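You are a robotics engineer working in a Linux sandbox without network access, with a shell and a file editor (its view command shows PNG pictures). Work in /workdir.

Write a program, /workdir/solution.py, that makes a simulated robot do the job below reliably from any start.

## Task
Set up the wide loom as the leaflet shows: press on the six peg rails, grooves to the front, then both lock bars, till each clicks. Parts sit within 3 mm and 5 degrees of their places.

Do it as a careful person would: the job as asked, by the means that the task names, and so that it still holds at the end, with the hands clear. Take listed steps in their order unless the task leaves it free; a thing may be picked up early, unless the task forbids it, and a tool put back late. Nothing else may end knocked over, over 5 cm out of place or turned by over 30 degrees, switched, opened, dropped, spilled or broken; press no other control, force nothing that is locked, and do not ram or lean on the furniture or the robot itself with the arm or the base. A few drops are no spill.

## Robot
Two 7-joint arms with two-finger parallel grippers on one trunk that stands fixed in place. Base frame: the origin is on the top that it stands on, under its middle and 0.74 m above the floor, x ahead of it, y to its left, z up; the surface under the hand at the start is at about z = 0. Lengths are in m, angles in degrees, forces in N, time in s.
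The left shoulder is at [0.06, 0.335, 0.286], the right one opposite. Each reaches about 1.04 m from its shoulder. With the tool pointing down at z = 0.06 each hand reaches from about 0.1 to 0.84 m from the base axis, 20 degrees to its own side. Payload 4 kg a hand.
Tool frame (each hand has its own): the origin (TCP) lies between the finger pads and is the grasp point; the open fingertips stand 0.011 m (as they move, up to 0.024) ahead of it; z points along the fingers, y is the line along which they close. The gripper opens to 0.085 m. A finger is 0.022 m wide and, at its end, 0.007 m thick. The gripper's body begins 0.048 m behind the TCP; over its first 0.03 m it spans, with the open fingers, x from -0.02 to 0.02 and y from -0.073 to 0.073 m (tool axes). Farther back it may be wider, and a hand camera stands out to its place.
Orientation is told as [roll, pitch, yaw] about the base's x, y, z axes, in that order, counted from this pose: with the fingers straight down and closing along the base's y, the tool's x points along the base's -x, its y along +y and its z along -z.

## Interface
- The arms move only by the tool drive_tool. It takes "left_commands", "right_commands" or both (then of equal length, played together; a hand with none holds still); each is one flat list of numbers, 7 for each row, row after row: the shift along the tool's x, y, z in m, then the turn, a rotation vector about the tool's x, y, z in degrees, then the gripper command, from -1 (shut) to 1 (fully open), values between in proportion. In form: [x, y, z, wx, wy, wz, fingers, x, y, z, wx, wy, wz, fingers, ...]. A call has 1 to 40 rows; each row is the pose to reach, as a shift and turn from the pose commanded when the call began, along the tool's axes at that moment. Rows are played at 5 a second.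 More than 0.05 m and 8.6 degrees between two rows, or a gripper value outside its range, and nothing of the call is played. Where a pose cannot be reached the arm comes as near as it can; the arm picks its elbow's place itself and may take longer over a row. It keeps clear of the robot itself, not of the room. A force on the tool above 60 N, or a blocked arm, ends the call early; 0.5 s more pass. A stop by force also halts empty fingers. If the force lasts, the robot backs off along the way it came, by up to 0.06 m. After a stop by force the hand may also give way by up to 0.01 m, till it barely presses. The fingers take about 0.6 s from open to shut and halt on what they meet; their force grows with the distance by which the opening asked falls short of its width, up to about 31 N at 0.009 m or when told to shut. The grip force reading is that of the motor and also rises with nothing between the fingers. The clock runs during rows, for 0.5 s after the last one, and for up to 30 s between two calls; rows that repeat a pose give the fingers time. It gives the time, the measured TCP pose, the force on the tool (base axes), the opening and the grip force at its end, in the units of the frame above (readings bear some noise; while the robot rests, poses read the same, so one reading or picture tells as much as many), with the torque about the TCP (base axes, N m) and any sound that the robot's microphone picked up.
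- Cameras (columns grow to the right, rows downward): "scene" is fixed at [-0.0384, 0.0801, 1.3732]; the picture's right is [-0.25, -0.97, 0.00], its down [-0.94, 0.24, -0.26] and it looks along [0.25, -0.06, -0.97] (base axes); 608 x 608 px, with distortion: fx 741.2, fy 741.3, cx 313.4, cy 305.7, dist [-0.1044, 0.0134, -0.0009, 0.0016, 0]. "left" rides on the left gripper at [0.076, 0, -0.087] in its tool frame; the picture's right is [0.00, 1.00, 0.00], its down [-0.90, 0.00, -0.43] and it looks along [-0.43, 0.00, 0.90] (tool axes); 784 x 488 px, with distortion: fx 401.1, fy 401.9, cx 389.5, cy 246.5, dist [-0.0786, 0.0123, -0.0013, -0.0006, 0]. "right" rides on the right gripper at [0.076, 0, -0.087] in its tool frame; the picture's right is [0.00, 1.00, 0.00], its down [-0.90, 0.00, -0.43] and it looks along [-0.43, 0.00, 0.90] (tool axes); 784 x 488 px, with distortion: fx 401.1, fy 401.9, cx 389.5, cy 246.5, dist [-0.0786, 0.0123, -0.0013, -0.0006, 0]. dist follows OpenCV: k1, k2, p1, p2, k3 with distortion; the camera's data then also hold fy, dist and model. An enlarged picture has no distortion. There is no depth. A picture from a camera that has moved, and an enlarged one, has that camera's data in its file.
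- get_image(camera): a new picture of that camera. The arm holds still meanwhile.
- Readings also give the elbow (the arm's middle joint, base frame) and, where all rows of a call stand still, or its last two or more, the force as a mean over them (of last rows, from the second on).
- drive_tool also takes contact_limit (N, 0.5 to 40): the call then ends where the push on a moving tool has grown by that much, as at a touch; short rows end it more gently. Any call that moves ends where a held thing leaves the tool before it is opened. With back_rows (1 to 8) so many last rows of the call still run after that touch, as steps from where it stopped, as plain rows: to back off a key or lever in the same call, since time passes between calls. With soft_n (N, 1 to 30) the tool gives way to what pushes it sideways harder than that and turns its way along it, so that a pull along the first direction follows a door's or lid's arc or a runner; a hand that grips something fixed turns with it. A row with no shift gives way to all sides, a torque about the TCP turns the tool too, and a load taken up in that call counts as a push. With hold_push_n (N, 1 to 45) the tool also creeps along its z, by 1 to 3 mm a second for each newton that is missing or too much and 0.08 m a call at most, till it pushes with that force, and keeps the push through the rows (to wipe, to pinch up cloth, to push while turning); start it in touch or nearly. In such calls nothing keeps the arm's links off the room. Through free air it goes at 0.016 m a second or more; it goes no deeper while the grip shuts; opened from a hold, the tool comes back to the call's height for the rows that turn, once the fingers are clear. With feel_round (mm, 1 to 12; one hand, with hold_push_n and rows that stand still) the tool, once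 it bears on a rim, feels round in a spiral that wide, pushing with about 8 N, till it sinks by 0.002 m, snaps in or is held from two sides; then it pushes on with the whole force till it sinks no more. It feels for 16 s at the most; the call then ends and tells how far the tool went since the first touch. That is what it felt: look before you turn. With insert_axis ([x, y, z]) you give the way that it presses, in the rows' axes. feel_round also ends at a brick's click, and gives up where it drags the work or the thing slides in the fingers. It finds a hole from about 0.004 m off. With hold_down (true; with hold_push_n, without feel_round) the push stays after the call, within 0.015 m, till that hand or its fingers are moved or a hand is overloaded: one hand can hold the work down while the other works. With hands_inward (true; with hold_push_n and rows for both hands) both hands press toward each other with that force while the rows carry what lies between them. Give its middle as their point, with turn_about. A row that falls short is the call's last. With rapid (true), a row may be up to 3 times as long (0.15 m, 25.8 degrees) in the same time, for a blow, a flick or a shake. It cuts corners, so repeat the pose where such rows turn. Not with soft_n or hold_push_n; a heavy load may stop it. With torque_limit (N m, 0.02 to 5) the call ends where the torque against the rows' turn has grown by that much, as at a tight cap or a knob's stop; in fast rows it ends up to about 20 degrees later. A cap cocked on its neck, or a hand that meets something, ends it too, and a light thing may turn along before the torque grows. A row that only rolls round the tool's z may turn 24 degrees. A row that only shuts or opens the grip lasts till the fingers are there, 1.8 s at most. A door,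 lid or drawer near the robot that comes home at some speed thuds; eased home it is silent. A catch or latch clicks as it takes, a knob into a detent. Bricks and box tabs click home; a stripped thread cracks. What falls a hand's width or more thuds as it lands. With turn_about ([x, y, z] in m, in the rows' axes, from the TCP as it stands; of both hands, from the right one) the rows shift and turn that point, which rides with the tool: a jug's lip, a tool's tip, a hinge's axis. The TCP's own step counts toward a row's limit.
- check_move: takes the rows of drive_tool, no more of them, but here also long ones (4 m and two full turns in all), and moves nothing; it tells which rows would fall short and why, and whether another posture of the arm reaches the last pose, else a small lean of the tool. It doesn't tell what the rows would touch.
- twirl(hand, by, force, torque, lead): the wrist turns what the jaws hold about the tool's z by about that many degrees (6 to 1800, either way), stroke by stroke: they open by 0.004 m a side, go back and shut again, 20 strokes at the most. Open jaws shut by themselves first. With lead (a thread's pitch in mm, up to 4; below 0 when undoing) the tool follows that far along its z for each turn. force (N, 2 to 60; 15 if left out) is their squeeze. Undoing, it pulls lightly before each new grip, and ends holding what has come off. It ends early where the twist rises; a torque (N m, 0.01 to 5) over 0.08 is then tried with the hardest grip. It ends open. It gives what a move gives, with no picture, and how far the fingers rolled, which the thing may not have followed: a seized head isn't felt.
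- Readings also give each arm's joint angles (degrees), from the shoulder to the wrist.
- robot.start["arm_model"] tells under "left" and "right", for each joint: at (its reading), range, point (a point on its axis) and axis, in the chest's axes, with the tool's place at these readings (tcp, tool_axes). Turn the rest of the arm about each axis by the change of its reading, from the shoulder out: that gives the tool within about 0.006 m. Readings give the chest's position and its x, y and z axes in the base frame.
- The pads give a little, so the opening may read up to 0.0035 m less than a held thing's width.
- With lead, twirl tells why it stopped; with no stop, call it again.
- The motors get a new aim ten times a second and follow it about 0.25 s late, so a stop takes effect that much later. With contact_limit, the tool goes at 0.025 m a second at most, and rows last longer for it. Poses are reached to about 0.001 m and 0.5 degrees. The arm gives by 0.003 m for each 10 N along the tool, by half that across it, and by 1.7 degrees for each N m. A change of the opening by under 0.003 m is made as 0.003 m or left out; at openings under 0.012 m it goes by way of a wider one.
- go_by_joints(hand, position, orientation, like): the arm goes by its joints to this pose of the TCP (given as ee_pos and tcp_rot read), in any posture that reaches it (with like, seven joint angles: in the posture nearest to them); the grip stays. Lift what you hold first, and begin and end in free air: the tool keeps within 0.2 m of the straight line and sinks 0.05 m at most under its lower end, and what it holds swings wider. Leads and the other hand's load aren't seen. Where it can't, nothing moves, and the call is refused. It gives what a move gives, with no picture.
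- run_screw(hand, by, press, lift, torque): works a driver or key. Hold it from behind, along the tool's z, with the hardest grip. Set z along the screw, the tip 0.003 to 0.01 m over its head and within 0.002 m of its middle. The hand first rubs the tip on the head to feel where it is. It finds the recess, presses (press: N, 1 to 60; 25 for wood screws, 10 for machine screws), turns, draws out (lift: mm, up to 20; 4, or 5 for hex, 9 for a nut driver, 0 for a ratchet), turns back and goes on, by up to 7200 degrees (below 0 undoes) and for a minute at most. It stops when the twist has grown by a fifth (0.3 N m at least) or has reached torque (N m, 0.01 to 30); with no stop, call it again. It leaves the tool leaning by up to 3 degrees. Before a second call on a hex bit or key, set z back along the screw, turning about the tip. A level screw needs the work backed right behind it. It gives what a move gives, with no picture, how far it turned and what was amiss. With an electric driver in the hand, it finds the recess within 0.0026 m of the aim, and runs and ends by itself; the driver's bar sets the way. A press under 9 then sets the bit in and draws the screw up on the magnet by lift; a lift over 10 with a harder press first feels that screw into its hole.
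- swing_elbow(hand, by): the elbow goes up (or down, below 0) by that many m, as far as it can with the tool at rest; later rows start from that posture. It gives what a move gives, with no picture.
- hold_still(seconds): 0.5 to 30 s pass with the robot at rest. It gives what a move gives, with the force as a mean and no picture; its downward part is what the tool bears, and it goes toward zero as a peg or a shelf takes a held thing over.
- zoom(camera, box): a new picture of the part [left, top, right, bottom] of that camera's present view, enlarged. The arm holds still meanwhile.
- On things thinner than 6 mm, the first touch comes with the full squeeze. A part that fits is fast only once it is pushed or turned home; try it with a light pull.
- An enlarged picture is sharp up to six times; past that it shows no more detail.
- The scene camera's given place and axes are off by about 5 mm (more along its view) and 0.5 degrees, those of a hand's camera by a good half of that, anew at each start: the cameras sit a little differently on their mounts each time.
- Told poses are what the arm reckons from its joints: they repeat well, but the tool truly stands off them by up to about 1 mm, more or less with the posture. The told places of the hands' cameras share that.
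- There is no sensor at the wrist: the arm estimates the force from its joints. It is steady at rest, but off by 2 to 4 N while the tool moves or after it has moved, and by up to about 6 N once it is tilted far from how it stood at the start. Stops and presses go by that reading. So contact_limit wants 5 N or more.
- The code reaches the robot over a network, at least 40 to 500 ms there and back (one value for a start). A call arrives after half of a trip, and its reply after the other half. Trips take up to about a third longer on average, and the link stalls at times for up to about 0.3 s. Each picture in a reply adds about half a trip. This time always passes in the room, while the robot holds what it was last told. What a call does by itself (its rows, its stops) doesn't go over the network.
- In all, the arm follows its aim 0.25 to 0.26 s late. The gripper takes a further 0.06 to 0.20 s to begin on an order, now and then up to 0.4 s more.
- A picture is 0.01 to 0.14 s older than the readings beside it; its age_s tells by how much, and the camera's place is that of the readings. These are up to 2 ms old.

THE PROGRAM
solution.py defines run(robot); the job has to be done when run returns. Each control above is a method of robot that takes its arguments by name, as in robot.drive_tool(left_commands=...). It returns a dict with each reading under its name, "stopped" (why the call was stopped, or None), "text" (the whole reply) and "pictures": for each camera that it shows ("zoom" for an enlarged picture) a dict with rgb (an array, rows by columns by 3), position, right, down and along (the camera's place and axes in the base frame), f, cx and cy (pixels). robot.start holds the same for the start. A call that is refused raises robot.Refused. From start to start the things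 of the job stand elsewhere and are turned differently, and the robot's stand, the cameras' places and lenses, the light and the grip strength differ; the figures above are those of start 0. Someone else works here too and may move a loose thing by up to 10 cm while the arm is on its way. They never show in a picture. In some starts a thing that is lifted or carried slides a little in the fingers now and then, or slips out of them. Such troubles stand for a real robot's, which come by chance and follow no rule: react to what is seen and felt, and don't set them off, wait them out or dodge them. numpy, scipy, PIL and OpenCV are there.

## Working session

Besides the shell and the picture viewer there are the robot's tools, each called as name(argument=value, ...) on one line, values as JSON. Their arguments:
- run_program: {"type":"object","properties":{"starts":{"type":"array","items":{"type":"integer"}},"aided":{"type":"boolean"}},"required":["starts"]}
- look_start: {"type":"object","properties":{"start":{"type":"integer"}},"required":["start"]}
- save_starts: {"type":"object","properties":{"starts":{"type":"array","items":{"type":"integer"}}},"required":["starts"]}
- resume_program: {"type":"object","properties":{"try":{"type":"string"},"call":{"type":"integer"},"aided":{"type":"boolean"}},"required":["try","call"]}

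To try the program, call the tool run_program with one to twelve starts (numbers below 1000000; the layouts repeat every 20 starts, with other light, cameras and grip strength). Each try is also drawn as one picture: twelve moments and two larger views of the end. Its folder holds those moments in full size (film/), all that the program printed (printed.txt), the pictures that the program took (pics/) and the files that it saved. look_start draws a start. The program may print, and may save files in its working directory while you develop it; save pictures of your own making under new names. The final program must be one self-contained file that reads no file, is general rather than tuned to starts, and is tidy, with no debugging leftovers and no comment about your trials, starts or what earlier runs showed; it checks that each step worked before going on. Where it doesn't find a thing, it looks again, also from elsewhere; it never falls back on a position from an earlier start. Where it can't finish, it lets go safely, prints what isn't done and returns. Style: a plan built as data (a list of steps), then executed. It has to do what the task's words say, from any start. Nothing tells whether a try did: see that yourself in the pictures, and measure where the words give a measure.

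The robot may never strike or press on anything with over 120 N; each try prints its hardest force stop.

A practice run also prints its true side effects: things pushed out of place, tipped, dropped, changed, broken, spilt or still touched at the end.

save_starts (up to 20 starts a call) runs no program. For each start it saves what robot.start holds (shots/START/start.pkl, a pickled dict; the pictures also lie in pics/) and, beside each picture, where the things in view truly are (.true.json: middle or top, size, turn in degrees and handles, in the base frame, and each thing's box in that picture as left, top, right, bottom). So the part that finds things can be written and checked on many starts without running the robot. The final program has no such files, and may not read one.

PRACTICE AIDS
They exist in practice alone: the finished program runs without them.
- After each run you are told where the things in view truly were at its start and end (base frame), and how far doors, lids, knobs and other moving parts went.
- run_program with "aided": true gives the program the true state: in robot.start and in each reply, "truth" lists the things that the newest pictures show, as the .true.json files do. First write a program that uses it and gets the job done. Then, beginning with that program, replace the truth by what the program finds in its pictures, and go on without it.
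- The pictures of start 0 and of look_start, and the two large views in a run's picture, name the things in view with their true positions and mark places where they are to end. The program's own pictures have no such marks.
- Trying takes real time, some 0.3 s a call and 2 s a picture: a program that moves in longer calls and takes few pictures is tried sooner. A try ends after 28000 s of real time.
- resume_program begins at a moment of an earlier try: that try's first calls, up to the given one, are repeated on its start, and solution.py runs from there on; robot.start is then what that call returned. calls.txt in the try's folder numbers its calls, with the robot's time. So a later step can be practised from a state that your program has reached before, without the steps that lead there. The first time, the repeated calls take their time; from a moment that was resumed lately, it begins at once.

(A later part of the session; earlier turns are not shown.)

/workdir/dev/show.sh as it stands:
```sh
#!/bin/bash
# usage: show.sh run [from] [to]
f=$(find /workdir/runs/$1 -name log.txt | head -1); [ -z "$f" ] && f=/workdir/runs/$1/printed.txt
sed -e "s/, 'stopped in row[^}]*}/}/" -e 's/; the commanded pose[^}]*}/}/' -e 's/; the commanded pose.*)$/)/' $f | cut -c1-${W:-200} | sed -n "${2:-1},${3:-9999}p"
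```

```bash
cd /workdir && grep -n -v -E "plate \[|sighting|press |new " runs/013_start2/log.txt | cut -c1-260 | sed -n 30,140p
```

```text
64:pink rail in lane 3: clicked home
65:  168#92 examining [m0.90 q0.35 n374] <0.4 -0.1 0.0|y-0.3 p-0.4 r0.3>
66:  170#94 examining [m0.91 q0.32 n374] <0.1 -0.1 -0.1|y0.2 p-0.5 r0.1>
67:  170#94 examined pink 2 82 <319.4 -284.0 8.0|y-88.7 p0.0 r0.0>
68:  172#96 pick right [m1.00 q0.06 n300] <-0.1 -0.4 0.0|y0.0 p0.0 r0.0> <0.0 18.0 25.3|y-90.0 p0.0 r180.0> 0.012 0 0.4233
69:  177#99 grip 0.012 [0.0005, 0.0003, 0.0003] [-0.3, 1.8, 1.8]
70:  181#102 load [m0.88 q0.37 n268] <0.5 -0.5 -1.3|y0.0 p0.3 r0.0> 0.012
72:  181#102 line up 0.67 <0.5 0.2 50.4|y-0.1 p0.3 r-0.1>
73:  184#104 load [m0.87 q0.36 n269] <0.1 -0.1 0.2|y0.0 p-0.2 r0.0> 0.012
75:  184#104 line up 0.4 <-0.1 -0.4 9.9|y-0.1 p0.1 r-0.0>
81:pink rail in lane 5: clicked home
82:  210#116 straighten right [-17.7, 15.2, 11.5, 105.8, -3.3, 59.3, 3.6] <400.2 -502.2 221.4|y153.1 p0.2 r-180.0> True
83:  215#119 examining [m0.92 q0.35 n365] <-1.1 3.3 3.9|y-0.0 p0.5 r-0.3>
84:  217#121 examining [m0.73 q0.73 n378] <-1.6 2.7 3.4|y0.5 p0.5 r1.0>
85:  217#121 examined blue 2 73 <309.6 304.9 8.0|y-87.0 p0.0 r0.0>
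86:  219#123 pick left [m0.00 q2.25 n298] <0.0 0.0 0.0|y-0.0 p0.0 r0.0> <0.0 18.0 25.3|y-90.0 p0.0 r180.0> 0.012 0 0.5226
88:  222#126 examining [m0.00 q2.25 n358] <0.0 0.0 0.0|y-0.0 p0.0 r0.0>
92:  227#130 examining [m0.87 q0.49 n367] <-0.2 1.6 3.8|y-0.3 p-0.7 r-3.0>
93:  229#132 examining [m0.70 q0.80 n376] <-0.5 1.7 3.7|y-0.0 p-0.6 r-2.4>
94:  229#132 examined blue 2 66 <296.0 274.7 8.0|y-86.5 p0.0 r0.0>
95:  231#134 pick left [m0.95 q0.22 n291] <-0.2 -0.0 -0.0|y0.1 p0.0 r0.0> <0.0 20.9 26.5|y-90.0 p0.0 r173.0> 0.012 0.42 0.5829
96:  236#137 grip 0.012 [0.0005, 0.0004, -0.0004] [-3.2, -1.3, 1.2]
97:  240#140 load [m0.92 q0.31 n266] <-0.1 -1.6 -0.6|y0.1 p-0.4 r0.0> 0.012
99:  240#140 line up 2.34 <0.7 -2.3 49.7|y-0.0 p-0.4 r0.1>
100:  243#142 load [m0.94 q0.35 n269] <0.3 0.6 0.9|y0.1 p0.5 r-0.0> 0.012
102:  243#142 line up 1.14 <0.3 1.1 11.3|y-0.1 p0.6 r0.1>
103:  244#144 load [m0.92 q0.39 n271] <-0.1 -0.4 0.3|y-0.1 p0.1 r0.0> 0.012
105:  244#144 line up 0.38 <-0.0 -0.4 9.9|y0.2 p0.0 r-0.1>
110:blue rail in lane 2: clicked home
111:  266#155 examining [m0.91 q0.37 n371] <0.9 1.4 3.2|y-0.4 p0.5 r-2.0>
112:  268#157 examining [m0.73 q0.73 n377] <0.6 1.0 2.9|y0.1 p0.6 r-0.8>
113:  268#157 examined blue 2 57 <312.9 240.1 8.0|y-87.0 p0.0 r0.0>
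114:  270#159 pick left [m0.91 q0.28 n299] <0.2 -0.3 -0.0|y0.1 p0.0 r0.0> <0.0 18.0 25.3|y-90.0 p0.0 r180.0> 0.012 0 0.4408
115:  275#162 grip 0.012 [-0.0006, 0.0001, 0.0] [0.7, -0.2, 0.8]
116:  279#165 load [m0.92 q0.34 n276] <0.0 0.4 -3.4|y0.0 p4.2 r0.0> 0.012
118:  279#165 line up 1.01 <0.4 0.0 48.1|y-0.4 p4.4 r0.1>
119:  282#167 load [m0.91 q0.37 n274] <0.2 0.1 -0.2|y-0.0 p0.1 r0.0> 0.012
121:  282#167 line up 0.98 <-0.6 -0.2 9.8|y0.2 p-0.2 r0.0>
127:blue rail in lane 4: clicked home
128:  313#181 examining [m0.93 q0.29 n440] <0.1 0.0 -0.1|y0.1 p-0.1 r0.2>
129:  316#183 examining [m0.87 q0.56 n444] <-0.1 0.0 0.3|y0.3 p0.1 r-0.5>
130:  316#183 examined blue 2 0 <307.6 -352.5 14.0|y-88.9 p0.0 r-90.0>
131:standing up a blue part
132:  319#185 pick right [m0.91 q0.32 n428] <0.0 0.0 0.0|y0.0 p0.1 r-0.0> <16.0 30.0 21.8|y-0.0 p0.0 r-90.0> 0.048 0 2.714
133:  324#188 grip 0.0476 [0.0005, 0.0001, -0.0002] [0.1, 0.7, 1.1]
145:  348#199 straighten right [-13.8, 15.5, 17.0, 105.8, -5.2, 59.5, 5.9] <400.2 -503.4 220.9|y153.1 p0.0 r179.9> True
151:  357#204 examining [m0.96 q0.21 n439] <0.4 -0.4 0.4|y-0.0 p0.0 r0.1>
153:  360#206 examining [m0.83 q0.59 n450] <0.1 -0.3 0.1|y-0.1 p0.0 r-0.5>
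154:  360#206 examined blue 2 0 <313.3 162.7 14.0|y-87.3 p0.0 r-90.0>
155:standing up a blue part
159:  372#210 pick right [m0.97 q0.19 n427] <0.0 3.1 -0.0|y0.0 p0.0 r-0.0> <16.0 -30.0 21.8|y-0.0 p0.0 r-90.0> 0.048 0 2.548
163:  377#213 grip 0.0476 [0.0004, -0.0005, 0.0008] [0.0, 0.8, 0.3]
168:  387#217 straighten right [68.6, 74.1, 16.0, 22.6, -12.9, 117.3, -174.8] <283.6 169.8 106.4|y67.1 p0.4 r-146.7> False
182:  427#229 straighten right [9.1, 18.8, 47.3, 106.5, -15.8, 61.3, 17.7] <401.6 -502.8 220.9|y153.3 p-0.1 r-179.9> True
188:  437#234 examining [m0.97 q0.21 n435] <0.2 0.3 0.1|y0.0 p-0.0 r0.6>
190:  440#236 examining [m0.84 q0.57 n443] <-0.1 0.1 0.1|y-0.0 p0.0 r-0.1>
191:  440#236 examined blue 2 0 <314.8 164.7 14.0|y-86.9 p0.0 r-90.0>
192:standing up a blue part
196:  452#240 pick right [m0.97 q0.19 n432] <0.0 3.2 0.0|y0.0 p0.1 r0.0> <16.0 -30.0 21.8|y-0.0 p0.0 r-90.0> 0.048 0 2.75
200:  457#243 grip 0.0476 [0.0001, 0.0005, 0.0] [0.0, 0.7, 0.7]
205:  467#247 straighten right [69.5, 73.9, 25.3, 24.8, -21.8, 117.4, -174.9] <284.2 164.0 105.1|y63.6 p0.3 r-146.0> False
219:  507#259 straighten right [9.7, 19.0, 48.7, 107.0, -16.2, 61.3, 18.3] <397.8 -503.9 219.3|y152.9 p0.0 r179.9> True
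225:  517#264 examining [m0.97 q0.22 n437] <0.0 0.2 0.0|y-0.0 p-0.0 r0.5>
227:  519#266 examining [m0.83 q0.57 n445] <0.2 0.1 0.3|y-0.1 p-0.0 r-0.6>
228:  519#266 examined blue 2 0 <315.5 163.9 14.0|y-87.2 p-0.0 r-90.0>
229:standing up a blue part
233:  532#270 pick right [m0.97 q0.18 n428] <-0.0 2.8 -0.0|y0.0 p0.0 r-0.0> <16.0 -30.0 21.8|y-0.0 p0.0 r-90.0> 0.048 0 2.891
237:  536#273 grip 0.0476 [-0.0001, -0.0001, 0.0002] [-0.7, 0.8, 0.9]
242:  547#277 straighten right [70.2, 73.5, 32.7, 27.8, -28.8, 117.5, -174.9] <285.8 155.4 105.4|y59.9 p0.2 r-145.1> False
256:  587#289 straighten right [8.1, 19.0, 46.5, 107.0, -15.9, 60.9, 17.9] <399.4 -503.3 217.1|y153.1 p-0.2 r179.8> True
262:  597#294 examining [m0.95 q0.25 n439] <0.1 0.2 0.2|y-0.0 p0.0 r0.6>
264:  599#296 examining [m0.82 q0.57 n438] <0.1 -0.2 0.1|y-0.2 p-0.1 r-0.5>
265:  599#296 examined blue 2 0 <314.9 163.6 14.0|y-87.6 p0.0 r-90.0>
266:standing up a blue part
269:  606#298 straighten left [-52.4, 20.2, 5.2, 98.6, -2.3, 61.1, 2.7] <296.9 680.2 219.9|y-124.3 p0.2 r-179.8> True
272:  613#301 pick right [m0.97 q0.19 n424] <-0.0 3.0 0.3|y0.0 p0.1 r0.0> <18.6 -40.0 21.8|y-0.0 p0.0 r-90.0> 0.028 0.3 2.761
276:  618#304 grip 0.0276 [0.0003, -0.0002, 0.0001] [-0.7, 2.0, 1.2]
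281:  628#308 straighten right [70.1, 74.1, 22.0, 23.4, -18.8, 118.1, -175.4] <275.3 168.9 108.1|y65.5 p0.1 r-146.0> False
295:  668#320 straighten right [9.7, 19.3, 48.5, 106.7, -16.4, 61.3, 18.3] <400.0 -503.5 218.9|y153.0 p0.0 r179.9> True
301:  679#325 examining [m0.95 q0.26 n438] <0.2 0.0 0.0|y-0.0 p0.0 r0.8>
303:  681#327 examining [m0.84 q0.53 n447] <-0.0 -0.2 -0.0|y-0.0 p0.1 r-0.1>
304:  681#327 examined blue 2 0 <314.1 161.8 14.0|y-90.0 p0.0 r-90.0>
305:standing up a blue part
309:  693#331 pick right [m0.97 q0.17 n434] <0.0 2.7 0.3|y0.0 p0.0 r0.0> <16.0 30.0 21.8|y-0.0 p0.0 r-90.0> 0.048 0 3.167
313:  698#334 grip 0.0476 [0.0005, -0.0001, -0.0002] [-0.1, 1.4, 0.6]
326:  723#346 examining [m0.91 q0.33 n363] <0.2 0.1 -0.3|y-0.3 p-0.3 r-0.6>
328:  725#348 examining [m0.70 q0.80 n357] <-0.3 -0.1 -0.6|y0.0 p-0.2 r-0.1>
329:  725#348 examined blue 2 65 <309.6 169.4 8.0|y-89.0 p0.0 r0.0>
331:  727#350 pick left [m0.89 q0.35 n299] <-0.3 -0.2 -0.0|y0.1 p0.0 r0.0> <0.0 18.0 25.3|y-90.0 p0.0 r180.0> 0.012 0 0.3075
335:  732#353 grip 0.012 [0.0005, 0.0, -0.0004] [-2.6, 0.0, 0.7]
344:  740#360 examining [m0.86 q0.51 n346] <0.7 -6.6 -6.1|y0.3 p-0.0 r-9.9>
346:  742#362 examining [m0.60 q1.10 n348] <1.5 -6.1 -4.7|y0.2 p0.3 r-10.6>
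347:  742#362 examined blue 2 82 <307.3 111.2 0.0|y-91.2 p0.0 r0.0>
349:  748#364 pick left [m0.94 q0.26 n286] <0.2 -0.1 -0.0|y0.1 p-0.0 r0.0> <0.0 -18.0 25.3|y90.0 p0.0 r180.0> 0.012 1 5.575
355:  754#368 straighten left [-9.2, 49.4, -87.5, 122.7, 55.4, 68.0, 75.5] <289.6 111.7 140.5|y-1.1 p0.2 r179.6> True
358:  763#371 examining [m0.91 q0.43 n362] <0.1 0.2 -0.4|y-0.3 p-0.3 r-0.7>
360:  765#373 examining [m0.70 q0.86 n371] <0.1 0.3 0.6|y-0.2 p0.1 r-0.5>
361:  765#373 examined blue 2 97 <307.4 111.2 0.0|y-91.2 p0.0 r0.0>
364:  772#375 straighten left [-18.6, 27.0, 54.0, 99.0, -23.5, 66.3, 24.1] <300.6 680.7 220.2|y-124.7 p-0.1 r179.9> True
367:  782#378 pick right [m0.98 q0.16 n289] <-0.0 2.3 -0.0|y0.0 p-0.0 r0.0> <0.0 -18.0 25.3|y90.0 p0.0 r180.0> 0.012 1 5.892
375:  798#385 examining [m0.87 q0.44 n365] <0.5 -2.1 -0.2|y-0.0 p-0.1 r0.5>
377:  801#387 examining [m0.62 q0.99 n365] <0.7 -2.1 0.5|y-0.1 p0.2 r-0.6>
378:  801#387 examined blue 2 124 <307.6 110.8 0.0|y-91.2 p0.0 r0.0>
380:  807#389 pick left [m0.90 q0.36 n304] <-0.2 -0.2 -0.0|y0.1 p-0.0 r0.0> <0.0 -9.8 27.6|y90.0 p0.0 r-160.0> 0.012 2.2 4.919
386:  813#393 straighten left [-11.8, 63.2, -87.4, 107.9, 44.9, 80.0, 91.3] <297.1 111.3 140.1|y-1.1 p0.3 r-160.2> True
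389:  822#396 examining [m0.90 q0.45 n360] <0.3 0.2 -0.3|y-0.3 p-0.4 r-0.5>
391:  824#397 straighten left [50.5, 10.2, 30.3, 133.9, -8.6, 37.4, -12.4] <299.1 221.0 140.4|y178.8 p0.2 r-179.8> True
394:  829#400 examining [m0.65 q0.99 n369] <0.3 0.0 0.4|y-0.2 p0.1 r-0.4>
395:  829#400 examined blue 2 87 <307.5 111.0 0.0|y-91.2 p0.0 r0.0>
398:  835#402 straighten left [-41.8, 21.0, 18.8, 98.1, -7.3, 62.2, 7.8] <301.1 680.1 220.6|y-124.9 p-0.2 r179.9> True
401:  844#405 pick right [m1.00 q0.10 n308] <-0.2 2.7 -0.1|y0.1 p-0.0 r0.0> <0.0 -9.8 27.6|y90.0 p0.0 r-160.0> 0.012 2.2 5.803
```

```bash
cd /workdir && W=260 dev/show.sh 013_start2 128 200
```

```text
  313#181 examining [m0.93 q0.29 n440] <0.1 0.0 -0.1|y0.1 p-0.1 r0.2>
  316#183 examining [m0.87 q0.56 n444] <-0.1 0.0 0.3|y0.3 p0.1 r-0.5>
  316#183 examined blue 2 0 <307.6 -352.5 14.0|y-88.9 p0.0 r-90.0>
standing up a blue part
  319#185 pick right [m0.91 q0.32 n428] <0.0 0.0 0.0|y0.0 p0.1 r-0.0> <16.0 30.0 21.8|y-0.0 p0.0 r-90.0> 0.048 0 2.714
  324#188 grip 0.0476 [0.0005, 0.0001, -0.0002] [0.1, 0.7, 1.1]
  329#190 REPLY right {'stopped': 'stopped in row 7 (right hand): the arm was blocked (upper arm on something outside)} [0.3394, -0.3355, 0.0968] [-76.0, 55.0, -64.6, 124.7, 19.9, 41.6, 93.6]
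press on the blue rail in lane 6: the right arm was stopped in row 7 (right hand): the arm was blocked (upper arm on something outside); the commanded pose is now the measured one
  330#191 REPLY right {'hardest press of base, trunk or arm so far': '664 N'} [0.3394, -0.3351, 0.1003] [-76.3, 54.7, -65.1, 124.6, 19.6, 42.1, 93.5]
  334#192 REPLY right {'hardest press of base, trunk or arm so far': '664 N'} [0.3458, 0.1873, 0.0893] [50.8, 51.6, -20.7, 70.4, 18.3, 61.1, 20.0]
  337#193 REPLY right {'hardest press of base, trunk or arm so far': '664 N'} [0.3457, 0.1866, 0.0308] [51.6, 56.1, -19.1, 72.9, 19.9, 54.2, 18.6]
  338#194 REPLY right {'hardest press of base, trunk or arm so far': '664 N'} [0.3458, 0.1867, 0.0309] [51.5, 56.1, -19.1, 72.9, 19.9, 54.2, 18.6]
  340#195 REPLY right {'hardest press of base, trunk or arm so far': '664 N'} [0.3456, 0.1866, 0.0758] [51.2, 52.5, -20.1, 71.3, 18.8, 59.4, 19.5]
  341#196 REPLY right {'hardest press of base, trunk or arm so far': '664 N'} [0.3458, 0.1862, 0.0897] [51.1, 51.4, -20.4, 70.7, 18.4, 61.0, 19.7]
  342#197 REPLY right {'hardest press of base, trunk or arm so far': '664 N'} [0.3454, 0.1864, 0.1001] [51.0, 50.7, -20.6, 70.1, 18.2, 62.3, 19.9]
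  343#198 REPLY right {'hardest press of base, trunk or arm so far': '664 N'} [0.3456, 0.1871, 0.1299] [51.0, 48.8, -21.1, 68.0, 17.5, 66.2, 20.5]
  348#199 REPLY right {'hardest press of base, trunk or arm so far': '664 N'} [0.4002, -0.5034, 0.2209] [-13.8, 15.5, 17.0, 105.8, -5.2, 59.5, 5.9]
  348#199 straighten right [-13.8, 15.5, 17.0, 105.8, -5.2, 59.5, 5.9] <400.2 -503.4 220.9|y153.1 p0.0 r179.9> True
  351#200 REPLY right {'hardest press of base, trunk or arm so far': '664 N'} [0.4002, -0.5032, 0.221] [-43.5, 17.0, -21.1, 104.8, 7.2, 59.6, -7.3]
  355#201 REPLY left {'hardest press of base, trunk or arm so far': '664 N'} [0.328, 0.1698, 0.1792] [3.3, 13.5, -32.7, 120.3, 10.0, 48.8, -72.0]
  355#202 plate [m0.94 q0.39 n923] <290.7 -21.1 15.8|y-82.3 p0.0 r-0.1>
  355#202 new blue [m0.93 q0.23 n276] <313.8 162.6 15.0|y-87.3 p0.0 r-92.2>
  357#203 REPLY left {'hardest press of base, trunk or arm so far': '664 N'} [0.3014, 0.2727, 0.1184] [-15.0, 14.9, -33.0, 136.3, 14.9, 32.0, -32.4]
  357#204 examining [m0.96 q0.21 n439] <0.4 -0.4 0.4|y-0.0 p0.0 r0.1>
  360#205 REPLY left {'hardest press of base, trunk or arm so far': '664 N'} [0.3093, 0.052, 0.1169] [25.7, 27.9, -30.1, 115.4, 20.5, 41.8, -70.9]
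  360#206 examining [m0.83 q0.59 n450] <0.1 -0.3 0.1|y-0.1 p0.0 r-0.5>
  360#206 examined blue 2 0 <313.3 162.7 14.0|y-87.3 p0.0 r-90.0>
standing up a blue part
  361#207 REPLY left {'hardest press of base, trunk or arm so far': '664 N'} [0.3101, 0.0526, 0.1308] [24.7, 26.4, -31.0, 114.4, 19.1, 44.1, -69.6]
  366#208 REPLY left {'hardest press of base, trunk or arm so far': '664 N'} [0.2997, 0.6797, 0.2216] [-56.1, 20.4, -0.5, 97.9, 0.2, 61.6, 0.3]
  372#209 REPLY right {'hardest press of base, trunk or arm so far': '664 N'} [0.2821, 0.1831, 0.0909] [43.9, 54.3, -45.2, 78.2, 40.0, 63.8, -1.8]
  372#210 pick right [m0.97 q0.19 n427] <0.0 3.1 -0.0|y0.0 p0.0 r-0.0> <16.0 -30.0 21.8|y-0.0 p0.0 r-90.0> 0.048 0 2.548
  373#211 REPLY right {'hardest press of base, trunk or arm so far': '664 N'} [0.2854, 0.1834, 0.0605] [44.2, 56.6, -43.5, 79.2, 41.4, 60.3, -2.5]
  376#212 REPLY right {'hardest press of base, trunk or arm so far': '664 N'} [0.2857, 0.1827, 0.0303] [44.5, 59.6, -43.1, 79.7, 44.0, 58.4, -4.2]
  377#213 REPLY right {'hardest press of base, trunk or arm so far': '664 N'} [0.2857, 0.1827, 0.0308] [44.3, 59.6, -43.2, 79.6, 43.9, 58.4, -4.0]
  377#213 grip 0.0476 [0.0004, -0.0005, 0.0008] [0.0, 0.8, 0.3]
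  379#214 REPLY right {'hardest press of base, trunk or arm so far': '664 N'} [0.2856, 0.1828, 0.0908] [43.6, 54.8, -45.5, 77.3, 40.1, 64.6, -1.3]
  385#215 REPLY right {'hardest press of base, trunk or arm so far': '664 N'} [0.284, 0.1728, 0.0943] [72.6, 68.9, 5.8, 35.2, 5.1, 104.8, -159.8]
  386#216 REPLY right {'right hand out of reach, approached as far as the arm can': 'row 4 (row 4: joint 6, 7 at its end (1 is at the shoulder); short by 0.002 m and 8.0 degrees)', 'hardest press of base, trunk or arm so far': '664 N'} [0.2835, 0.1711, 0.0945]
  387#217 REPLY right {'right hand out of reach, approached as far as the arm can': 'row 1 (row 1: joint 6, 7 at its end (1 is at the shoulder); short by 0.01 m and 0.0 degrees)', 'hardest press of base, trunk or arm so far': '664 N'} [0.2836, 0.1698, 0.1064] 
  387#217 straighten right [68.6, 74.1, 16.0, 22.6, -12.9, 117.3, -174.8] <283.6 169.8 106.4|y67.1 p0.4 r-146.7> False
  396#218 REPLY right {'hardest press of base, trunk or arm so far': '664 N'} [0.3996, -0.5028, 0.2197] [-43.9, 16.8, -21.3, 105.3, 7.1, 59.0, -7.1]
  401#219 REPLY right {'hardest press of base, trunk or arm so far': '664 N'} [0.3415, -0.1683, 0.1602] [40.1, 35.3, 14.5, 95.6, -4.8, 80.4, -170.7]
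  403#220 REPLY right {'right hand out of reach, approached as far as the arm can': 'row 8 (row 8: joint 6, 7 at its end (1 is at the shoulder); short by 0.016 m and 6.0 degrees)', 'hardest press of base, trunk or arm so far': '664 N'} [0.3166, -0.0285, 0.1316
press on the blue rail in lane 6: the right arm fell short
  408#221 REPLY right {'hardest press of base, trunk or arm so far': '664 N'} [0.3012, 0.0774, 0.1118] [100.7, 52.2, 55.2, 88.1, -22.2, 65.8, -98.2]
  412#222 REPLY right {'hardest press of base, trunk or arm so far': '664 N'} [0.2859, 0.1836, 0.0891] [67.5, 46.0, 2.7, 78.8, -2.7, 55.3, 28.8]
  416#223 REPLY right {'hardest press of base, trunk or arm so far': '664 N'} [0.2856, 0.1841, 0.0314] [67.4, 51.0, 2.2, 80.8, -2.3, 48.3, 28.7]
  417#224 REPLY right {'hardest press of base, trunk or arm so far': '664 N'} [0.2856, 0.184, 0.0314] [67.4, 51.0, 2.2, 80.8, -2.3, 48.3, 28.7]
  419#225 REPLY right {'hardest press of base, trunk or arm so far': '664 N'} [0.2856, 0.1841, 0.0762] [67.3, 47.0, 2.0, 79.3, -1.9, 53.6, 28.3]
  420#226 REPLY right {'hardest press of base, trunk or arm so far': '664 N'} [0.2855, 0.1839, 0.0903] [67.3, 45.9, 2.0, 78.7, -1.7, 55.4, 28.2]
  420#227 REPLY right {'hardest press of base, trunk or arm so far': '664 N'} [0.2854, 0.1841, 0.0997] [67.2, 45.2, 1.9, 78.1, -1.6, 56.7, 28.1]
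  422#228 REPLY right {'hardest press of base, trunk or arm so far': '664 N'} [0.2857, 0.1846, 0.1303] [67.1, 43.0, 1.8, 76.2, -1.4, 60.8, 27.9]
  427#229 REPLY right {'hardest press of base, trunk or arm so far': '664 N'} [0.4016, -0.5028, 0.2209] [9.1, 18.8, 47.3, 106.5, -15.8, 61.3, 17.7]
  427#229 straighten right [9.1, 18.8, 47.3, 106.5, -15.8, 61.3, 17.7] <401.6 -502.8 220.9|y153.3 p-0.1 r-179.9> True
  431#230 REPLY right {'hardest press of base, trunk or arm so far': '664 N'} [0.4017, -0.5031, 0.2213] [-44.2, 17.1, -21.7, 104.6, 7.0, 59.7, -7.0]
  435#231 REPLY left {'hardest press of base, trunk or arm so far': '664 N'} [0.3312, 0.1702, 0.1791] [4.8, 13.7, -30.4, 119.9, 9.3, 48.9, -70.9]
  435#232 plate [m0.94 q0.38 n891] <290.4 -21.2 15.9|y-82.3 p-0.0 r-0.1>
  435#232 new blue [m0.94 q0.24 n274] <314.7 164.7 15.1|y-86.9 p0.1 r-91.9>
  437#233 REPLY left {'hardest press of base, trunk or arm so far': '664 N'} [0.3012, 0.2747, 0.1175] [-13.9, 14.6, -30.8, 136.5, 13.6, 31.7, -30.8]
  437#234 examining [m0.97 q0.21 n435] <0.2 0.3 0.1|y0.0 p-0.0 r0.6>
  440#235 REPLY left {'hardest press of base, trunk or arm so far': '664 N'} [0.3124, 0.0542, 0.1177] [26.2, 27.7, -29.1, 115.2, 20.2, 42.0, -71.0]
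  440#236 examining [m0.84 q0.57 n443] <-0.1 0.1 0.1|y-0.0 p0.0 r-0.1>
  440#236 examined blue 2 0 <314.8 164.7 14.0|y-86.9 p0.0 r-90.0>
standing up a blue part
  441#237 REPLY left {'hardest press of base, trunk or arm so far': '664 N'} [0.3121, 0.0544, 0.1303] [25.4, 26.2, -29.9, 114.5, 19.0, 44.0, -69.9]
  446#238 REPLY left {'hardest press of base, trunk or arm so far': '664 N'} [0.3012, 0.68, 0.2206] [-55.4, 20.7, 0.3, 97.6, 0.0, 61.7, 0.0]
  452#239 REPLY right {'hardest press of base, trunk or arm so far': '664 N'} [0.282, 0.1848, 0.0875] [44.1, 55.1, -45.5, 77.5, 40.6, 64.4, -1.7]
  452#240 pick right [m0.97 q0.19 n432] <0.0 3.2 0.0|y0.0 p0.1 r0.0> <16.0 -30.0 21.8|y-0.0 p0.0 r-90.0> 0.048 0 2.75
  453#241 REPLY right {'hardest press of base, trunk or arm so far': '664 N'} [0.2872, 0.1847, 0.06] [44.0, 57.1, -44.1, 78.6, 41.9, 60.9, -2.2]
  455#242 REPLY right {'hardest press of base, trunk or arm so far': '664 N'} [0.2869, 0.1856, 0.0301] [44.7, 59.5, -42.3, 79.4, 43.3, 57.7, -3.2]
  457#243 REPLY right {'hardest press of base, trunk or arm so far': '664 N'} [0.287, 0.1855, 0.03] [44.7, 59.5, -42.3, 79.4, 43.3, 57.7, -3.2]
  457#243 grip 0.0476 [0.0001, 0.0005, 0.0] [0.0, 0.7, 0.7]
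```

```bash
cd /workdir && W=240 dev/show.sh 013_start2 304 430 | grep -v "plate \[" ; cat runs/013_start2/printed.txt | cut -c1-220 | tail -40
```

```text
  681#327 examined blue 2 0 <314.1 161.8 14.0|y-90.0 p0.0 r-90.0>
standing up a blue part
  683#328 REPLY left {'hardest press of base, trunk or arm so far': '664 N'} [0.3051, 0.0521, 0.1301] [18.4, 28.8, -41.0, 114.8, 26.0, 45.7, -74.4]
  688#329 REPLY left {'hardest press of base, trunk or arm so far': '664 N'} [0.3011, 0.6797, 0.2231] [-67.8, 21.4, -16.7, 97.3, 6.8, 61.9, -6.5]
  693#330 REPLY right {'hardest press of base, trunk or arm so far': '664 N'} [0.3456, 0.1833, 0.0869] [40.8, 57.2, -43.5, 70.7, 38.9, 66.8, 3.9]
  693#331 pick right [m0.97 q0.17 n434] <0.0 2.7 0.3|y0.0 p0.0 r0.0> <16.0 30.0 21.8|y-0.0 p0.0 r-90.0> 0.048 0 3.167
  694#332 REPLY right {'hardest press of base, trunk or arm so far': '664 N'} [0.3462, 0.184, 0.06] [40.8, 59.6, -43.8, 71.8, 41.8, 64.5, 2.4]
  697#333 REPLY right {'hardest press of base, trunk or arm so far': '664 N'} [0.3469, 0.1842, 0.0296] [41.0, 62.1, -42.5, 72.3, 42.7, 61.5, 2.2]
  698#334 REPLY right {'hardest press of base, trunk or arm so far': '664 N'} [0.3473, 0.1839, 0.0298] [40.8, 62.0, -42.5, 72.6, 42.7, 61.2, 2.0]
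  698#334 grip 0.0476 [0.0005, -0.0001, -0.0002] [-0.1, 1.4, 0.6]
  700#335 REPLY right {'hardest press of base, trunk or arm so far': '664 N'} [0.3469, 0.184, 0.0906] [40.4, 57.2, -44.3, 70.4, 39.3, 67.3, 4.3]
  702#336 REPLY right {'hardest press of base, trunk or arm so far': '664 N'} [0.3441, 0.1645, 0.0968] [17.8, 54.1, -29.0, 121.9, 48.2, -37.2, 11.3]
  706#337 REPLY right {'hardest press of base, trunk or arm so far': '664 N'} [0.3443, 0.1654, 0.0411] [20.3, 61.9, -25.2, 120.0, 46.2, -41.9, 17.3]
  707#338 REPLY right {'hardest press of base, trunk or arm so far': '664 N'} [0.3443, 0.1653, 0.0408] [20.0, 62.1, -25.4, 119.9, 46.6, -41.6, 16.9]
  708#339 REPLY right {'hardest press of base, trunk or arm so far': '664 N'} [0.3444, 0.1259, 0.0613] [14.6, 58.8, -25.6, 125.2, 50.1, -42.6, 16.9]
  710#340 REPLY right {'hardest press of base, trunk or arm so far': '664 N'} [0.3441, 0.1258, 0.0905] [13.1, 54.4, -28.0, 126.1, 51.1, -39.7, 13.4]
  711#341 REPLY right {'hardest press of base, trunk or arm so far': '664 N'} [0.3442, 0.1255, 0.1294] [10.4, 48.6, -32.1, 126.5, 53.6, -35.1, 7.4]
  716#342 REPLY right {'hardest press of base, trunk or arm so far': '664 N'} [0.4019, -0.5026, 0.2194] [-52.8, 19.1, -33.6, 104.4, 11.9, 60.2, -12.2]
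  720#343 REPLY left {'hardest press of base, trunk or arm so far': '664 N'} [0.3258, 0.1741, 0.1791] [-6.0, 15.0, -43.4, 120.7, 13.8, 49.2, -75.5]
  720#344 new blue [m1.00 q0.16 n192] <309.5 169.1 6.8|y-88.8 p0.3 r-0.4>
  723#345 REPLY left {'hardest press of base, trunk or arm so far': '664 N'} [0.2984, 0.28, 0.1173] [-25.5, 17.1, -44.3, 136.6, 21.7, 33.2, -37.1]
  723#346 examining [m0.91 q0.33 n363] <0.2 0.1 -0.3|y-0.3 p-0.3 r-0.6>
  725#347 REPLY left {'hardest press of base, trunk or arm so far': '664 N'} [0.3037, 0.0582, 0.1185] [19.5, 29.1, -39.0, 116.6, 26.9, 43.2, -76.3]
  725#348 examining [m0.70 q0.80 n357] <-0.3 -0.1 -0.6|y0.0 p-0.2 r-0.1>
  725#348 examined blue 2 65 <309.6 169.4 8.0|y-89.0 p0.0 r0.0>
  727#349 REPLY left {'hardest press of base, trunk or arm so far': '664 N'} [0.3276, 0.1706, 0.0899] [1.7, 27.8, -37.9, 128.0, 31.3, 33.3, -64.2]
  727#350 pick left [m0.89 q0.35 n299] <-0.3 -0.2 -0.0|y0.1 p0.0 r0.0> <0.0 18.0 25.3|y-90.0 p0.0 r180.0> 0.012 0 0.3075
  728#351 REPLY left {'hardest press of base, trunk or arm so far': '664 N'} [0.3271, 0.1696, 0.0636] [6.3, 31.0, -32.6, 129.5, 35.8, 28.2, -68.5]
  730#352 REPLY left {'hardest press of base, trunk or arm so far': '664 N'} [0.3271, 0.1705, 0.0333] [11.6, 34.8, -25.5, 131.0, 41.2, 21.8, -73.2]
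  732#353 REPLY left {'hardest press of base, trunk or arm so far': '664 N'} [0.3279, 0.17, 0.0329] [11.1, 35.1, -26.1, 130.6, 40.9, 22.4, -72.4]
  732#353 grip 0.012 [0.0005, 0.0, -0.0004] [-2.6, 0.0, 0.7]
  734#354 REPLY left {'hardest press of base, trunk or arm so far': '664 N'} [0.3279, 0.1696, 0.0933] [1.1, 27.7, -38.9, 127.4, 30.7, 34.4, -63.5]
  735#355 REPLY left {'stopped': 'stopped in row 4 (left hand): the held thing left the tool} [0.3237, 0.0551, 0.0924] [20.7, 33.6, -35.6, 114.9, 29.2, 41.1, -78.4]
press on the blue rail in lane 6: the blue part slipped out of the fingers
  736#356 REPLY left {'hardest press of base, trunk or arm so far': '664 N'} [0.3236, 0.0557, 0.0997] [20.1, 32.7, -36.2, 114.6, 28.3, 42.1, -77.6]
  737#357 REPLY left {'hardest press of base, trunk or arm so far': '664 N'} [0.3196, 0.0539, 0.1808] [14.9, 24.3, -42.9, 109.0, 20.3, 54.4, -67.5]
  737#358 new blue [m0.80 q0.69 n207] <314.0 110.9 6.1|y-91.4 p-0.0 r10.2>
  740#359 REPLY left {'hardest press of base, trunk or arm so far': '664 N'} [0.3078, 0.2206, 0.115] [-9.7, 19.9, -41.0, 132.8, 23.4, 34.2, -47.7]
  740#360 examining [m0.86 q0.51 n346] <0.7 -6.6 -6.1|y0.3 p-0.0 r-9.9>
  742#361 REPLY left {'hardest press of base, trunk or arm so far': '664 N'} [0.3011, 0.001, 0.1146] [28.2, 33.5, -36.6, 108.9, 27.0, 46.5, -77.9]
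  742#362 examining [m0.60 q1.10 n348] <1.5 -6.1 -4.7|y0.2 p0.3 r-10.6>
  742#362 examined blue 2 82 <307.3 111.2 0.0|y-91.2 p0.0 r0.0>
  748#363 REPLY left {'hardest press of base, trunk or arm so far': '664 N'} [0.2899, 0.1116, 0.09] [-6.1, 54.1, -80.5, 126.3, 63.6, 62.6, 70.5]
  748#364 pick left [m0.94 q0.26 n286] <0.2 -0.1 -0.0|y0.1 p-0.0 r0.0> <0.0 -18.0 25.3|y90.0 p0.0 r180.0> 0.012 1 5.575
  749#365 REPLY left {'hardest press of base, trunk or arm so far': '664 N'} [0.2888, 0.1118, 0.0553] [-2.7, 56.9, -74.6, 128.1, 69.9, 59.4, 65.9]
  751#366 REPLY left {'stopped': "stopped in row 7 (left hand): the force on the tool changed by as much as was asked} [0.2888, 0.1109, 0.0343] [-0.9, 59.3, -71.7, 129.2, 74.9, 58.2, 62.2]
press on the blue rail in lane 6: the fingers met something on the way down
  753#367 REPLY left {'hardest press of base, trunk or arm so far': '664 N'} [0.2889, 0.1112, 0.0997] [-5.8, 52.2, -81.0, 125.8, 61.8, 63.0, 71.1]
  754#368 REPLY left {'hardest press of base, trunk or arm so far': '664 N'} [0.2896, 0.1117, 0.1405] [-9.2, 49.4, -87.5, 122.7, 55.4, 68.0, 75.5]
  754#368 straighten left [-9.2, 49.4, -87.5, 122.7, 55.4, 68.0, 75.5] <289.6 111.7 140.5|y-1.1 p0.2 r179.6> True
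  757#369 REPLY left {'hardest press of base, trunk or arm so far': '664 N'} [0.2895, 0.1119, 0.1407] [26.0, 17.2, -21.7, 123.8, 10.4, 40.4, 126.6]
  763#370 REPLY left {'hardest press of base, trunk or arm so far': '664 N'} [0.2979, 0.2209, 0.1098] [42.8, 15.0, 22.1, 136.3, -11.1, 30.3, -11.0]
  763#371 examining [m0.91 q0.43 n362] <0.1 0.2 -0.4|y-0.3 p-0.3 r-0.7>
  765#372 REPLY left {'hardest press of base, trunk or arm so far': '664 N'} [0.2929, 0.0011, 0.1099] [68.5, 28.7, 19.2, 111.4, -13.4, 42.3, -40.2]
  765#373 examining [m0.70 q0.86 n371] <0.1 0.3 0.6|y-0.2 p0.1 r-0.5>
  765#373 examined blue 2 97 <307.4 111.2 0.0|y-91.2 p0.0 r0.0>
  767#374 REPLY left {'hardest press of base, trunk or arm so far': '664 N'} [0.2928, 0.0013, 0.1301] [69.0, 26.4, 19.9, 110.4, -12.3, 45.3, -41.1]
  772#375 REPLY left {'hardest press of base, trunk or arm so far': '664 N'} [0.3006, 0.6807, 0.2202] [-18.6, 27.0, 54.0, 99.0, -23.5, 66.3, 24.1]
  772#375 straighten left [-18.6, 27.0, 54.0, 99.0, -23.5, 66.3, 24.1] <300.6 680.7 220.2|y-124.7 p-0.1 r179.9> True
  776#376 REPLY left {'hardest press of base, trunk or arm so far': '664 N'} [0.3004, 0.6807, 0.22] [-68.3, 22.1, -17.5, 97.1, 7.4, 62.2, -6.9]
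  782#377 REPLY right {'hardest press of base, trunk or arm so far': '664 N'} [0.2886, 0.1115, 0.0891] [28.4, 58.4, -65.2, 92.0, 56.4, 67.9, 72.4]
  782#378 pick right [m0.98 q0.16 n289] <-0.0 2.3 -0.0|y0.0 p-0.0 r0.0> <0.0 -18.0 25.3|y90.0 p0.0 r180.0> 0.012 1 5.892
  784#379 REPLY right {'hardest press of base, trunk or arm so far': '664 N'} [0.2921, 0.1117, 0.0552] [29.1, 61.0, -62.4, 93.0, 59.0, 64.5, 70.8]
  786#380 REPLY right {'stopped': "stopped in row 7 (right hand): the force on the tool changed by as much as was asked} [0.292, 0.1119, 0.034] [29.6, 63.1, -61.3, 93.4, 61.2, 63.1, 69.9]
press on the blue rail in lane 6: the fingers met something on the way down
  787#381 REPLY right {'hardest press of base, trunk or arm so far': '664 N'} [0.2924, 0.1117, 0.0997] [28.2, 57.4, -65.3, 90.9, 55.0, 68.9, 73.8]
  788#382 REPLY right {'hardest press of base, trunk or arm so far': '664 N'} [0.2926, 0.112, 0.13] [27.5, 55.5, -68.0, 89.0, 53.1, 72.6, 75.2]
  794#383 REPLY right {'hardest press of base, trunk or arm so far': '664 N'} [0.3992, -0.5031, 0.2206] [-52.3, 18.6, -32.7, 104.6, 11.6, 60.4, -12.0]
  798#384 REPLY left {'hardest press of base, trunk or arm so far': '664 N'} [0.3003, 0.2214, 0.1101] [-6.5, 19.1, -37.6, 134.5, 22.2, 32.0, -47.3]
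  798#385 examining [m0.87 q0.44 n365] <0.5 -2.1 -0.2|y-0.0 p-0.1 r0.5>
  801#386 REPLY left {'hardest press of base, trunk or arm so far': '664 N'} [0.2971, 0.0012, 0.1099] [30.0, 33.2, -34.5, 109.7, 26.0, 45.1, -77.8]
  801#387 examining [m0.62 q0.99 n365] <0.7 -2.1 0.5|y-0.1 p0.2 r-0.6>
  801#387 examined blue 2 124 <307.6 110.8 0.0|y-91.2 p0.0 r0.0>
  807#388 REPLY left {'hardest press of base, trunk or arm so far': '664 N'} [0.2979, 0.1111, 0.0903] [-11.1, 68.6, -83.6, 110.5, 50.9, 76.0, 90.1]
  807#389 pick left [m0.90 q0.36 n304] <-0.2 -0.2 -0.0|y0.1 p-0.0 r0.0> <0.0 -9.8 27.6|y90.0 p0.0 r-160.0> 0.012 2.2 4.919
  808#390 REPLY left {'hardest press of base, trunk or arm so far': '664 N'} [0.2972, 0.111, 0.0574] [-10.2, 71.0, -80.0, 112.2, 54.9, 72.4, 89.0]
  810#391 REPLY left {'stopped': "stopped in row 7 (left hand): the force on the tool changed by as much as was asked} [0.2975, 0.1111, 0.0353] [-9.3, 72.7, -77.2, 112.4, 57.2, 70.6, 88.5]
press on the blue rail in lane 6: the fingers met something on the way down
  812#392 REPLY left {'hardest press of base, trunk or arm so far': '664 N'} [0.2974, 0.1111, 0.0999] [-10.9, 66.9, -83.9, 110.2, 49.6, 76.3, 90.0]
  813#393 REPLY left {'hardest press of base, trunk or arm so far': '664 N'} [0.2971, 0.1113, 0.1401] [-11.8, 63.2, -87.4, 107.9, 44.9, 80.0, 91.3]
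  813#393 straighten left [-11.8, 63.2, -87.4, 107.9, 44.9, 80.0, 91.3] <297.1 111.3 140.1|y-1.1 p0.3 r-160.2> True
  816#394 REPLY left {'hardest press of base, trunk or arm so far': '664 N'} [0.2967, 0.1114, 0.14] [19.0, 29.0, -19.2, 108.9, -2.6, 60.0, 145.3]
  822#395 REPLY left {'hardest press of base, trunk or arm so far': '664 N'} [0.299, 0.2208, 0.1096] [47.3, 15.4, 28.0, 136.5, -14.5, 30.4, -6.4]
  822#396 examining [m0.90 q0.45 n360] <0.3 0.2 -0.3|y-0.3 p-0.4 r-0.5>
  824#397 REPLY left {'hardest press of base, trunk or arm so far': '664 N'} [0.2991, 0.221, 0.1404] [50.5, 10.2, 30.3, 133.9, -8.6, 37.4, -12.4]
  824#397 straighten left [50.5, 10.2, 30.3, 133.9, -8.6, 37.4, -12.4] <299.1 221.0 140.4|y178.8 p0.2 r-179.8> True
  827#398 REPLY left {'hardest press of base, trunk or arm so far': '664 N'} [0.2988, 0.2213, 0.1403] [7.7, 10.9, -18.9, 132.5, 5.9, 37.2, -29.7]
  829#399 REPLY left {'hardest press of base, trunk or arm so far': '664 N'} [0.295, 0.0007, 0.1109] [41.6, 29.4, -17.5, 110.6, 12.7, 41.7, -65.6]
  829#400 examining [m0.65 q0.99 n369] <0.3 0.0 0.4|y-0.2 p0.1 r-0.4>
  829#400 examined blue 2 87 <307.5 111.0 0.0|y-91.2 p0.0 r0.0>
  830#401 REPLY left {'hardest press of base, trunk or arm so far': '664 N'} [0.2952, 0.0011, 0.1302] [40.9, 27.3, -18.2, 109.4, 11.6, 44.7, -64.7]
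  835#402 REPLY left {'hardest press of base, trunk or arm so far': '664 N'} [0.3011, 0.6801, 0.2206] [-41.8, 21.0, 18.8, 98.1, -7.3, 62.2, 7.8]
  835#402 straighten left [-41.8, 21.0, 18.8, 98.1, -7.3, 62.2, 7.8] <301.1 680.1 220.6|y-124.9 p-0.2 r179.9> True
  838#403 REPLY left {'hardest press of base, trunk or arm so far': '664 N'} [0.3011, 0.6804, 0.2208] [-68.1, 22.1, -17.4, 96.8, 7.5, 62.5, -6.9]
  844#404 REPLY right {'hardest press of base, trunk or arm so far': '664 N'} [0.2972, 0.1113, 0.0896] [21.8, 67.3, -68.9, 79.0, 42.1, 75.0, 91.2]
  844#405 pick right [m1.00 q0.10 n308] <-0.2 2.7 -0.1|y0.1 p-0.0 r0.0> <0.0 -9.8 27.6|y90.0 p0.0 r-160.0> 0.012 2.2 5.803
  846#406 REPLY right {'hardest press of base, trunk or arm so far': '664 N'} [0.3001, 0.1109, 0.0577] [21.9, 69.7, -67.0, 79.8, 43.9, 72.0, 91.6]
  848#407 REPLY right {'stopped': "stopped in row 8 (right hand): the force on the tool changed by as much as was asked} [0.3008, 0.1117, 0.0349] [22.4, 71.5, -65.4, 80.0, 44.9, 70.0, 91.8]
press on the blue rail in lane 6: the fingers met something on the way down
  849#408 REPLY right {'hardest press of base, trunk or arm so far': '664 N'} [0.3007, 0.1116, 0.1001] [21.8, 66.0, -68.3, 78.1, 40.6, 75.7, 92.3]
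  850#409 REPLY right {'hardest press of base, trunk or arm so far': '664 N'} [0.3002, 0.1112, 0.1303] [21.8, 63.5, -69.5, 76.6, 38.5, 78.6, 92.6]
  856#410 REPLY right {'hardest press of base, trunk or arm so far': '664 N'} [0.4004, -0.5023, 0.2199] [-52.8, 18.7, -33.6, 104.8, 11.9, 59.9, -12.3]
  860#411 REPLY left {'hardest press of base, trunk or arm so far': '664 N'} [0.3001, 0.2208, 0.1099] [-6.3, 19.2, -37.5, 134.4, 22.2, 32.2, -47.8]
  860#412 examining [m0.85 q0.50 n363] <0.5 -2.8 -0.1|y-0.1 p-0.1 r0.6>
  863#413 REPLY left {'hardest press of base, trunk or arm so far': '664 N'} [0.2965, 0.0015, 0.1104] [30.2, 33.0, -34.3, 109.8, 25.7, 45.0, -77.4]
  863#414 examining [m0.64 q0.98 n363] <0.4 -2.4 0.3|y-0.1 p0.2 r-0.7>
  863#414 examined blue 2 88 <307.6 110.8 0.0|y-91.2 p0.0 r0.0>
  869#415 REPLY left {'hardest press of base, trunk or arm so far': '664 N'} [0.2838, 0.1111, 0.0902] [6.2, 42.6, -71.8, 136.5, 75.9, 55.3, 48.7]
  869#416 pick left [m0.97 q0.33 n278] <-0.2 -0.5 -0.0|y-0.0 p-0.0 r-0.0> <0.0 -23.8 27.2|y90.0 p0.0 r166.0> 0.012 1.84 6.409
  870#417 REPLY left {'hardest press of base, trunk or arm so far': '664 N'} [0.2829, 0.1119, 0.0567] [11.3, 47.3, -65.5, 138.3, 84.3, 54.9, 40.7]
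  872#418 REPLY left {'hardest press of base, trunk or arm so far': '664 N'} [0.2838, 0.1125, 0.0287] [14.3, 51.9, -61.0, 139.4, 92.0, 55.5, 34.1]
  874#419 REPLY left {'hardest press of base, trunk or arm so far': '664 N'} [0.2837, 0.1113, 0.0281] [14.4, 52.1, -61.0, 139.4, 92.3, 55.5, 34.3]
  874#419 grip 0.012 [0.0004, -0.0002, 0.0009] [1.1, -0.4, 3.6]
  876#420 REPLY left {'hardest press of base, trunk or arm so far': '664 N'} [0.2843, 0.1114, 0.0955] [5.8, 41.4, -72.2, 135.8, 74.0, 55.3, 50.9]
  878#421 REPLY left {'hardest press of base, trunk or arm so far': '664 N'} [0.2775, -0.0986, 0.0948] [36.5, 53.7, -61.7, 99.4, 65.6, 70.3, 50.2]
  878#422 load [m0.92 q0.32 n245] <-0.1 0.8 -1.8|y0.2 p-0.2 r-0.0> 0.012
  878#422 line up 1.01 <0.1 1.0 49.5|y0.5 p-0.1 r0.4>
  880#423 REPLY left {'hardest press of base, trunk or arm so far': '664 N'} [0.2765, -0.0981, 0.0557] [37.7, 57.1, -59.1, 101.9, 70.7, 66.9, 45.8]
  880#424 load [m0.89 q0.38 n245] <-0.1 -0.3 0.2|y0.0 p-0.0 r0.0> 0.012
  880#424 line up 0.4 <-0.3 0.4 10.2|y-0.0 p0.0 r-0.1>
  883#425 REPLY left {'hardest press of base, trunk or arm so far': '664 N'} [0.2762, -0.0982, 0.0472] [38.1, 57.8, -58.3, 102.1, 71.6, 66.2, 45.1]
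  886#426 REPLY left {'hardest press of base, trunk or arm so far': '664 N'} [0.2767, -0.0986, 0.0452] [38.2, 58.0, -58.1, 102.1, 71.7, 66.0, 45.0]
  886#426 press 0.3 [-2.3, 1.4, 2.3] 5
press on the blue rail in lane 2: a blue part is not under the hand as expected
press on the blue rail in lane 2: a blue part is no longer where it was
standing up a blue part
press on the blue rail in lane 6: the right arm was stopped in row 7 (right hand): the arm was blocked (upper arm on something outside); the commanded pose is now the mea
standing up a blue part
press on the blue rail in lane 6: the right arm fell short
standing up a blue part
press on the blue rail in lane 6: the right arm fell short
standing up a blue part
press on the blue rail in lane 6: the right arm fell short
standing up a blue part
press on the blue rail in lane 6: the right arm fell short
standing up a blue part
press on the blue rail in lane 6: the blue part slipped out of the fingers
press on the blue rail in lane 6: the fingers met something on the way down
press on the blue rail in lane 6: the fingers met something on the way down
press on the blue rail in lane 6: the fingers met something on the way down
press on the blue rail in lane 6: the fingers met something on the way down
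The loom is set up.
cpu 26.2 elbow [-0.6642, 0.386]
```

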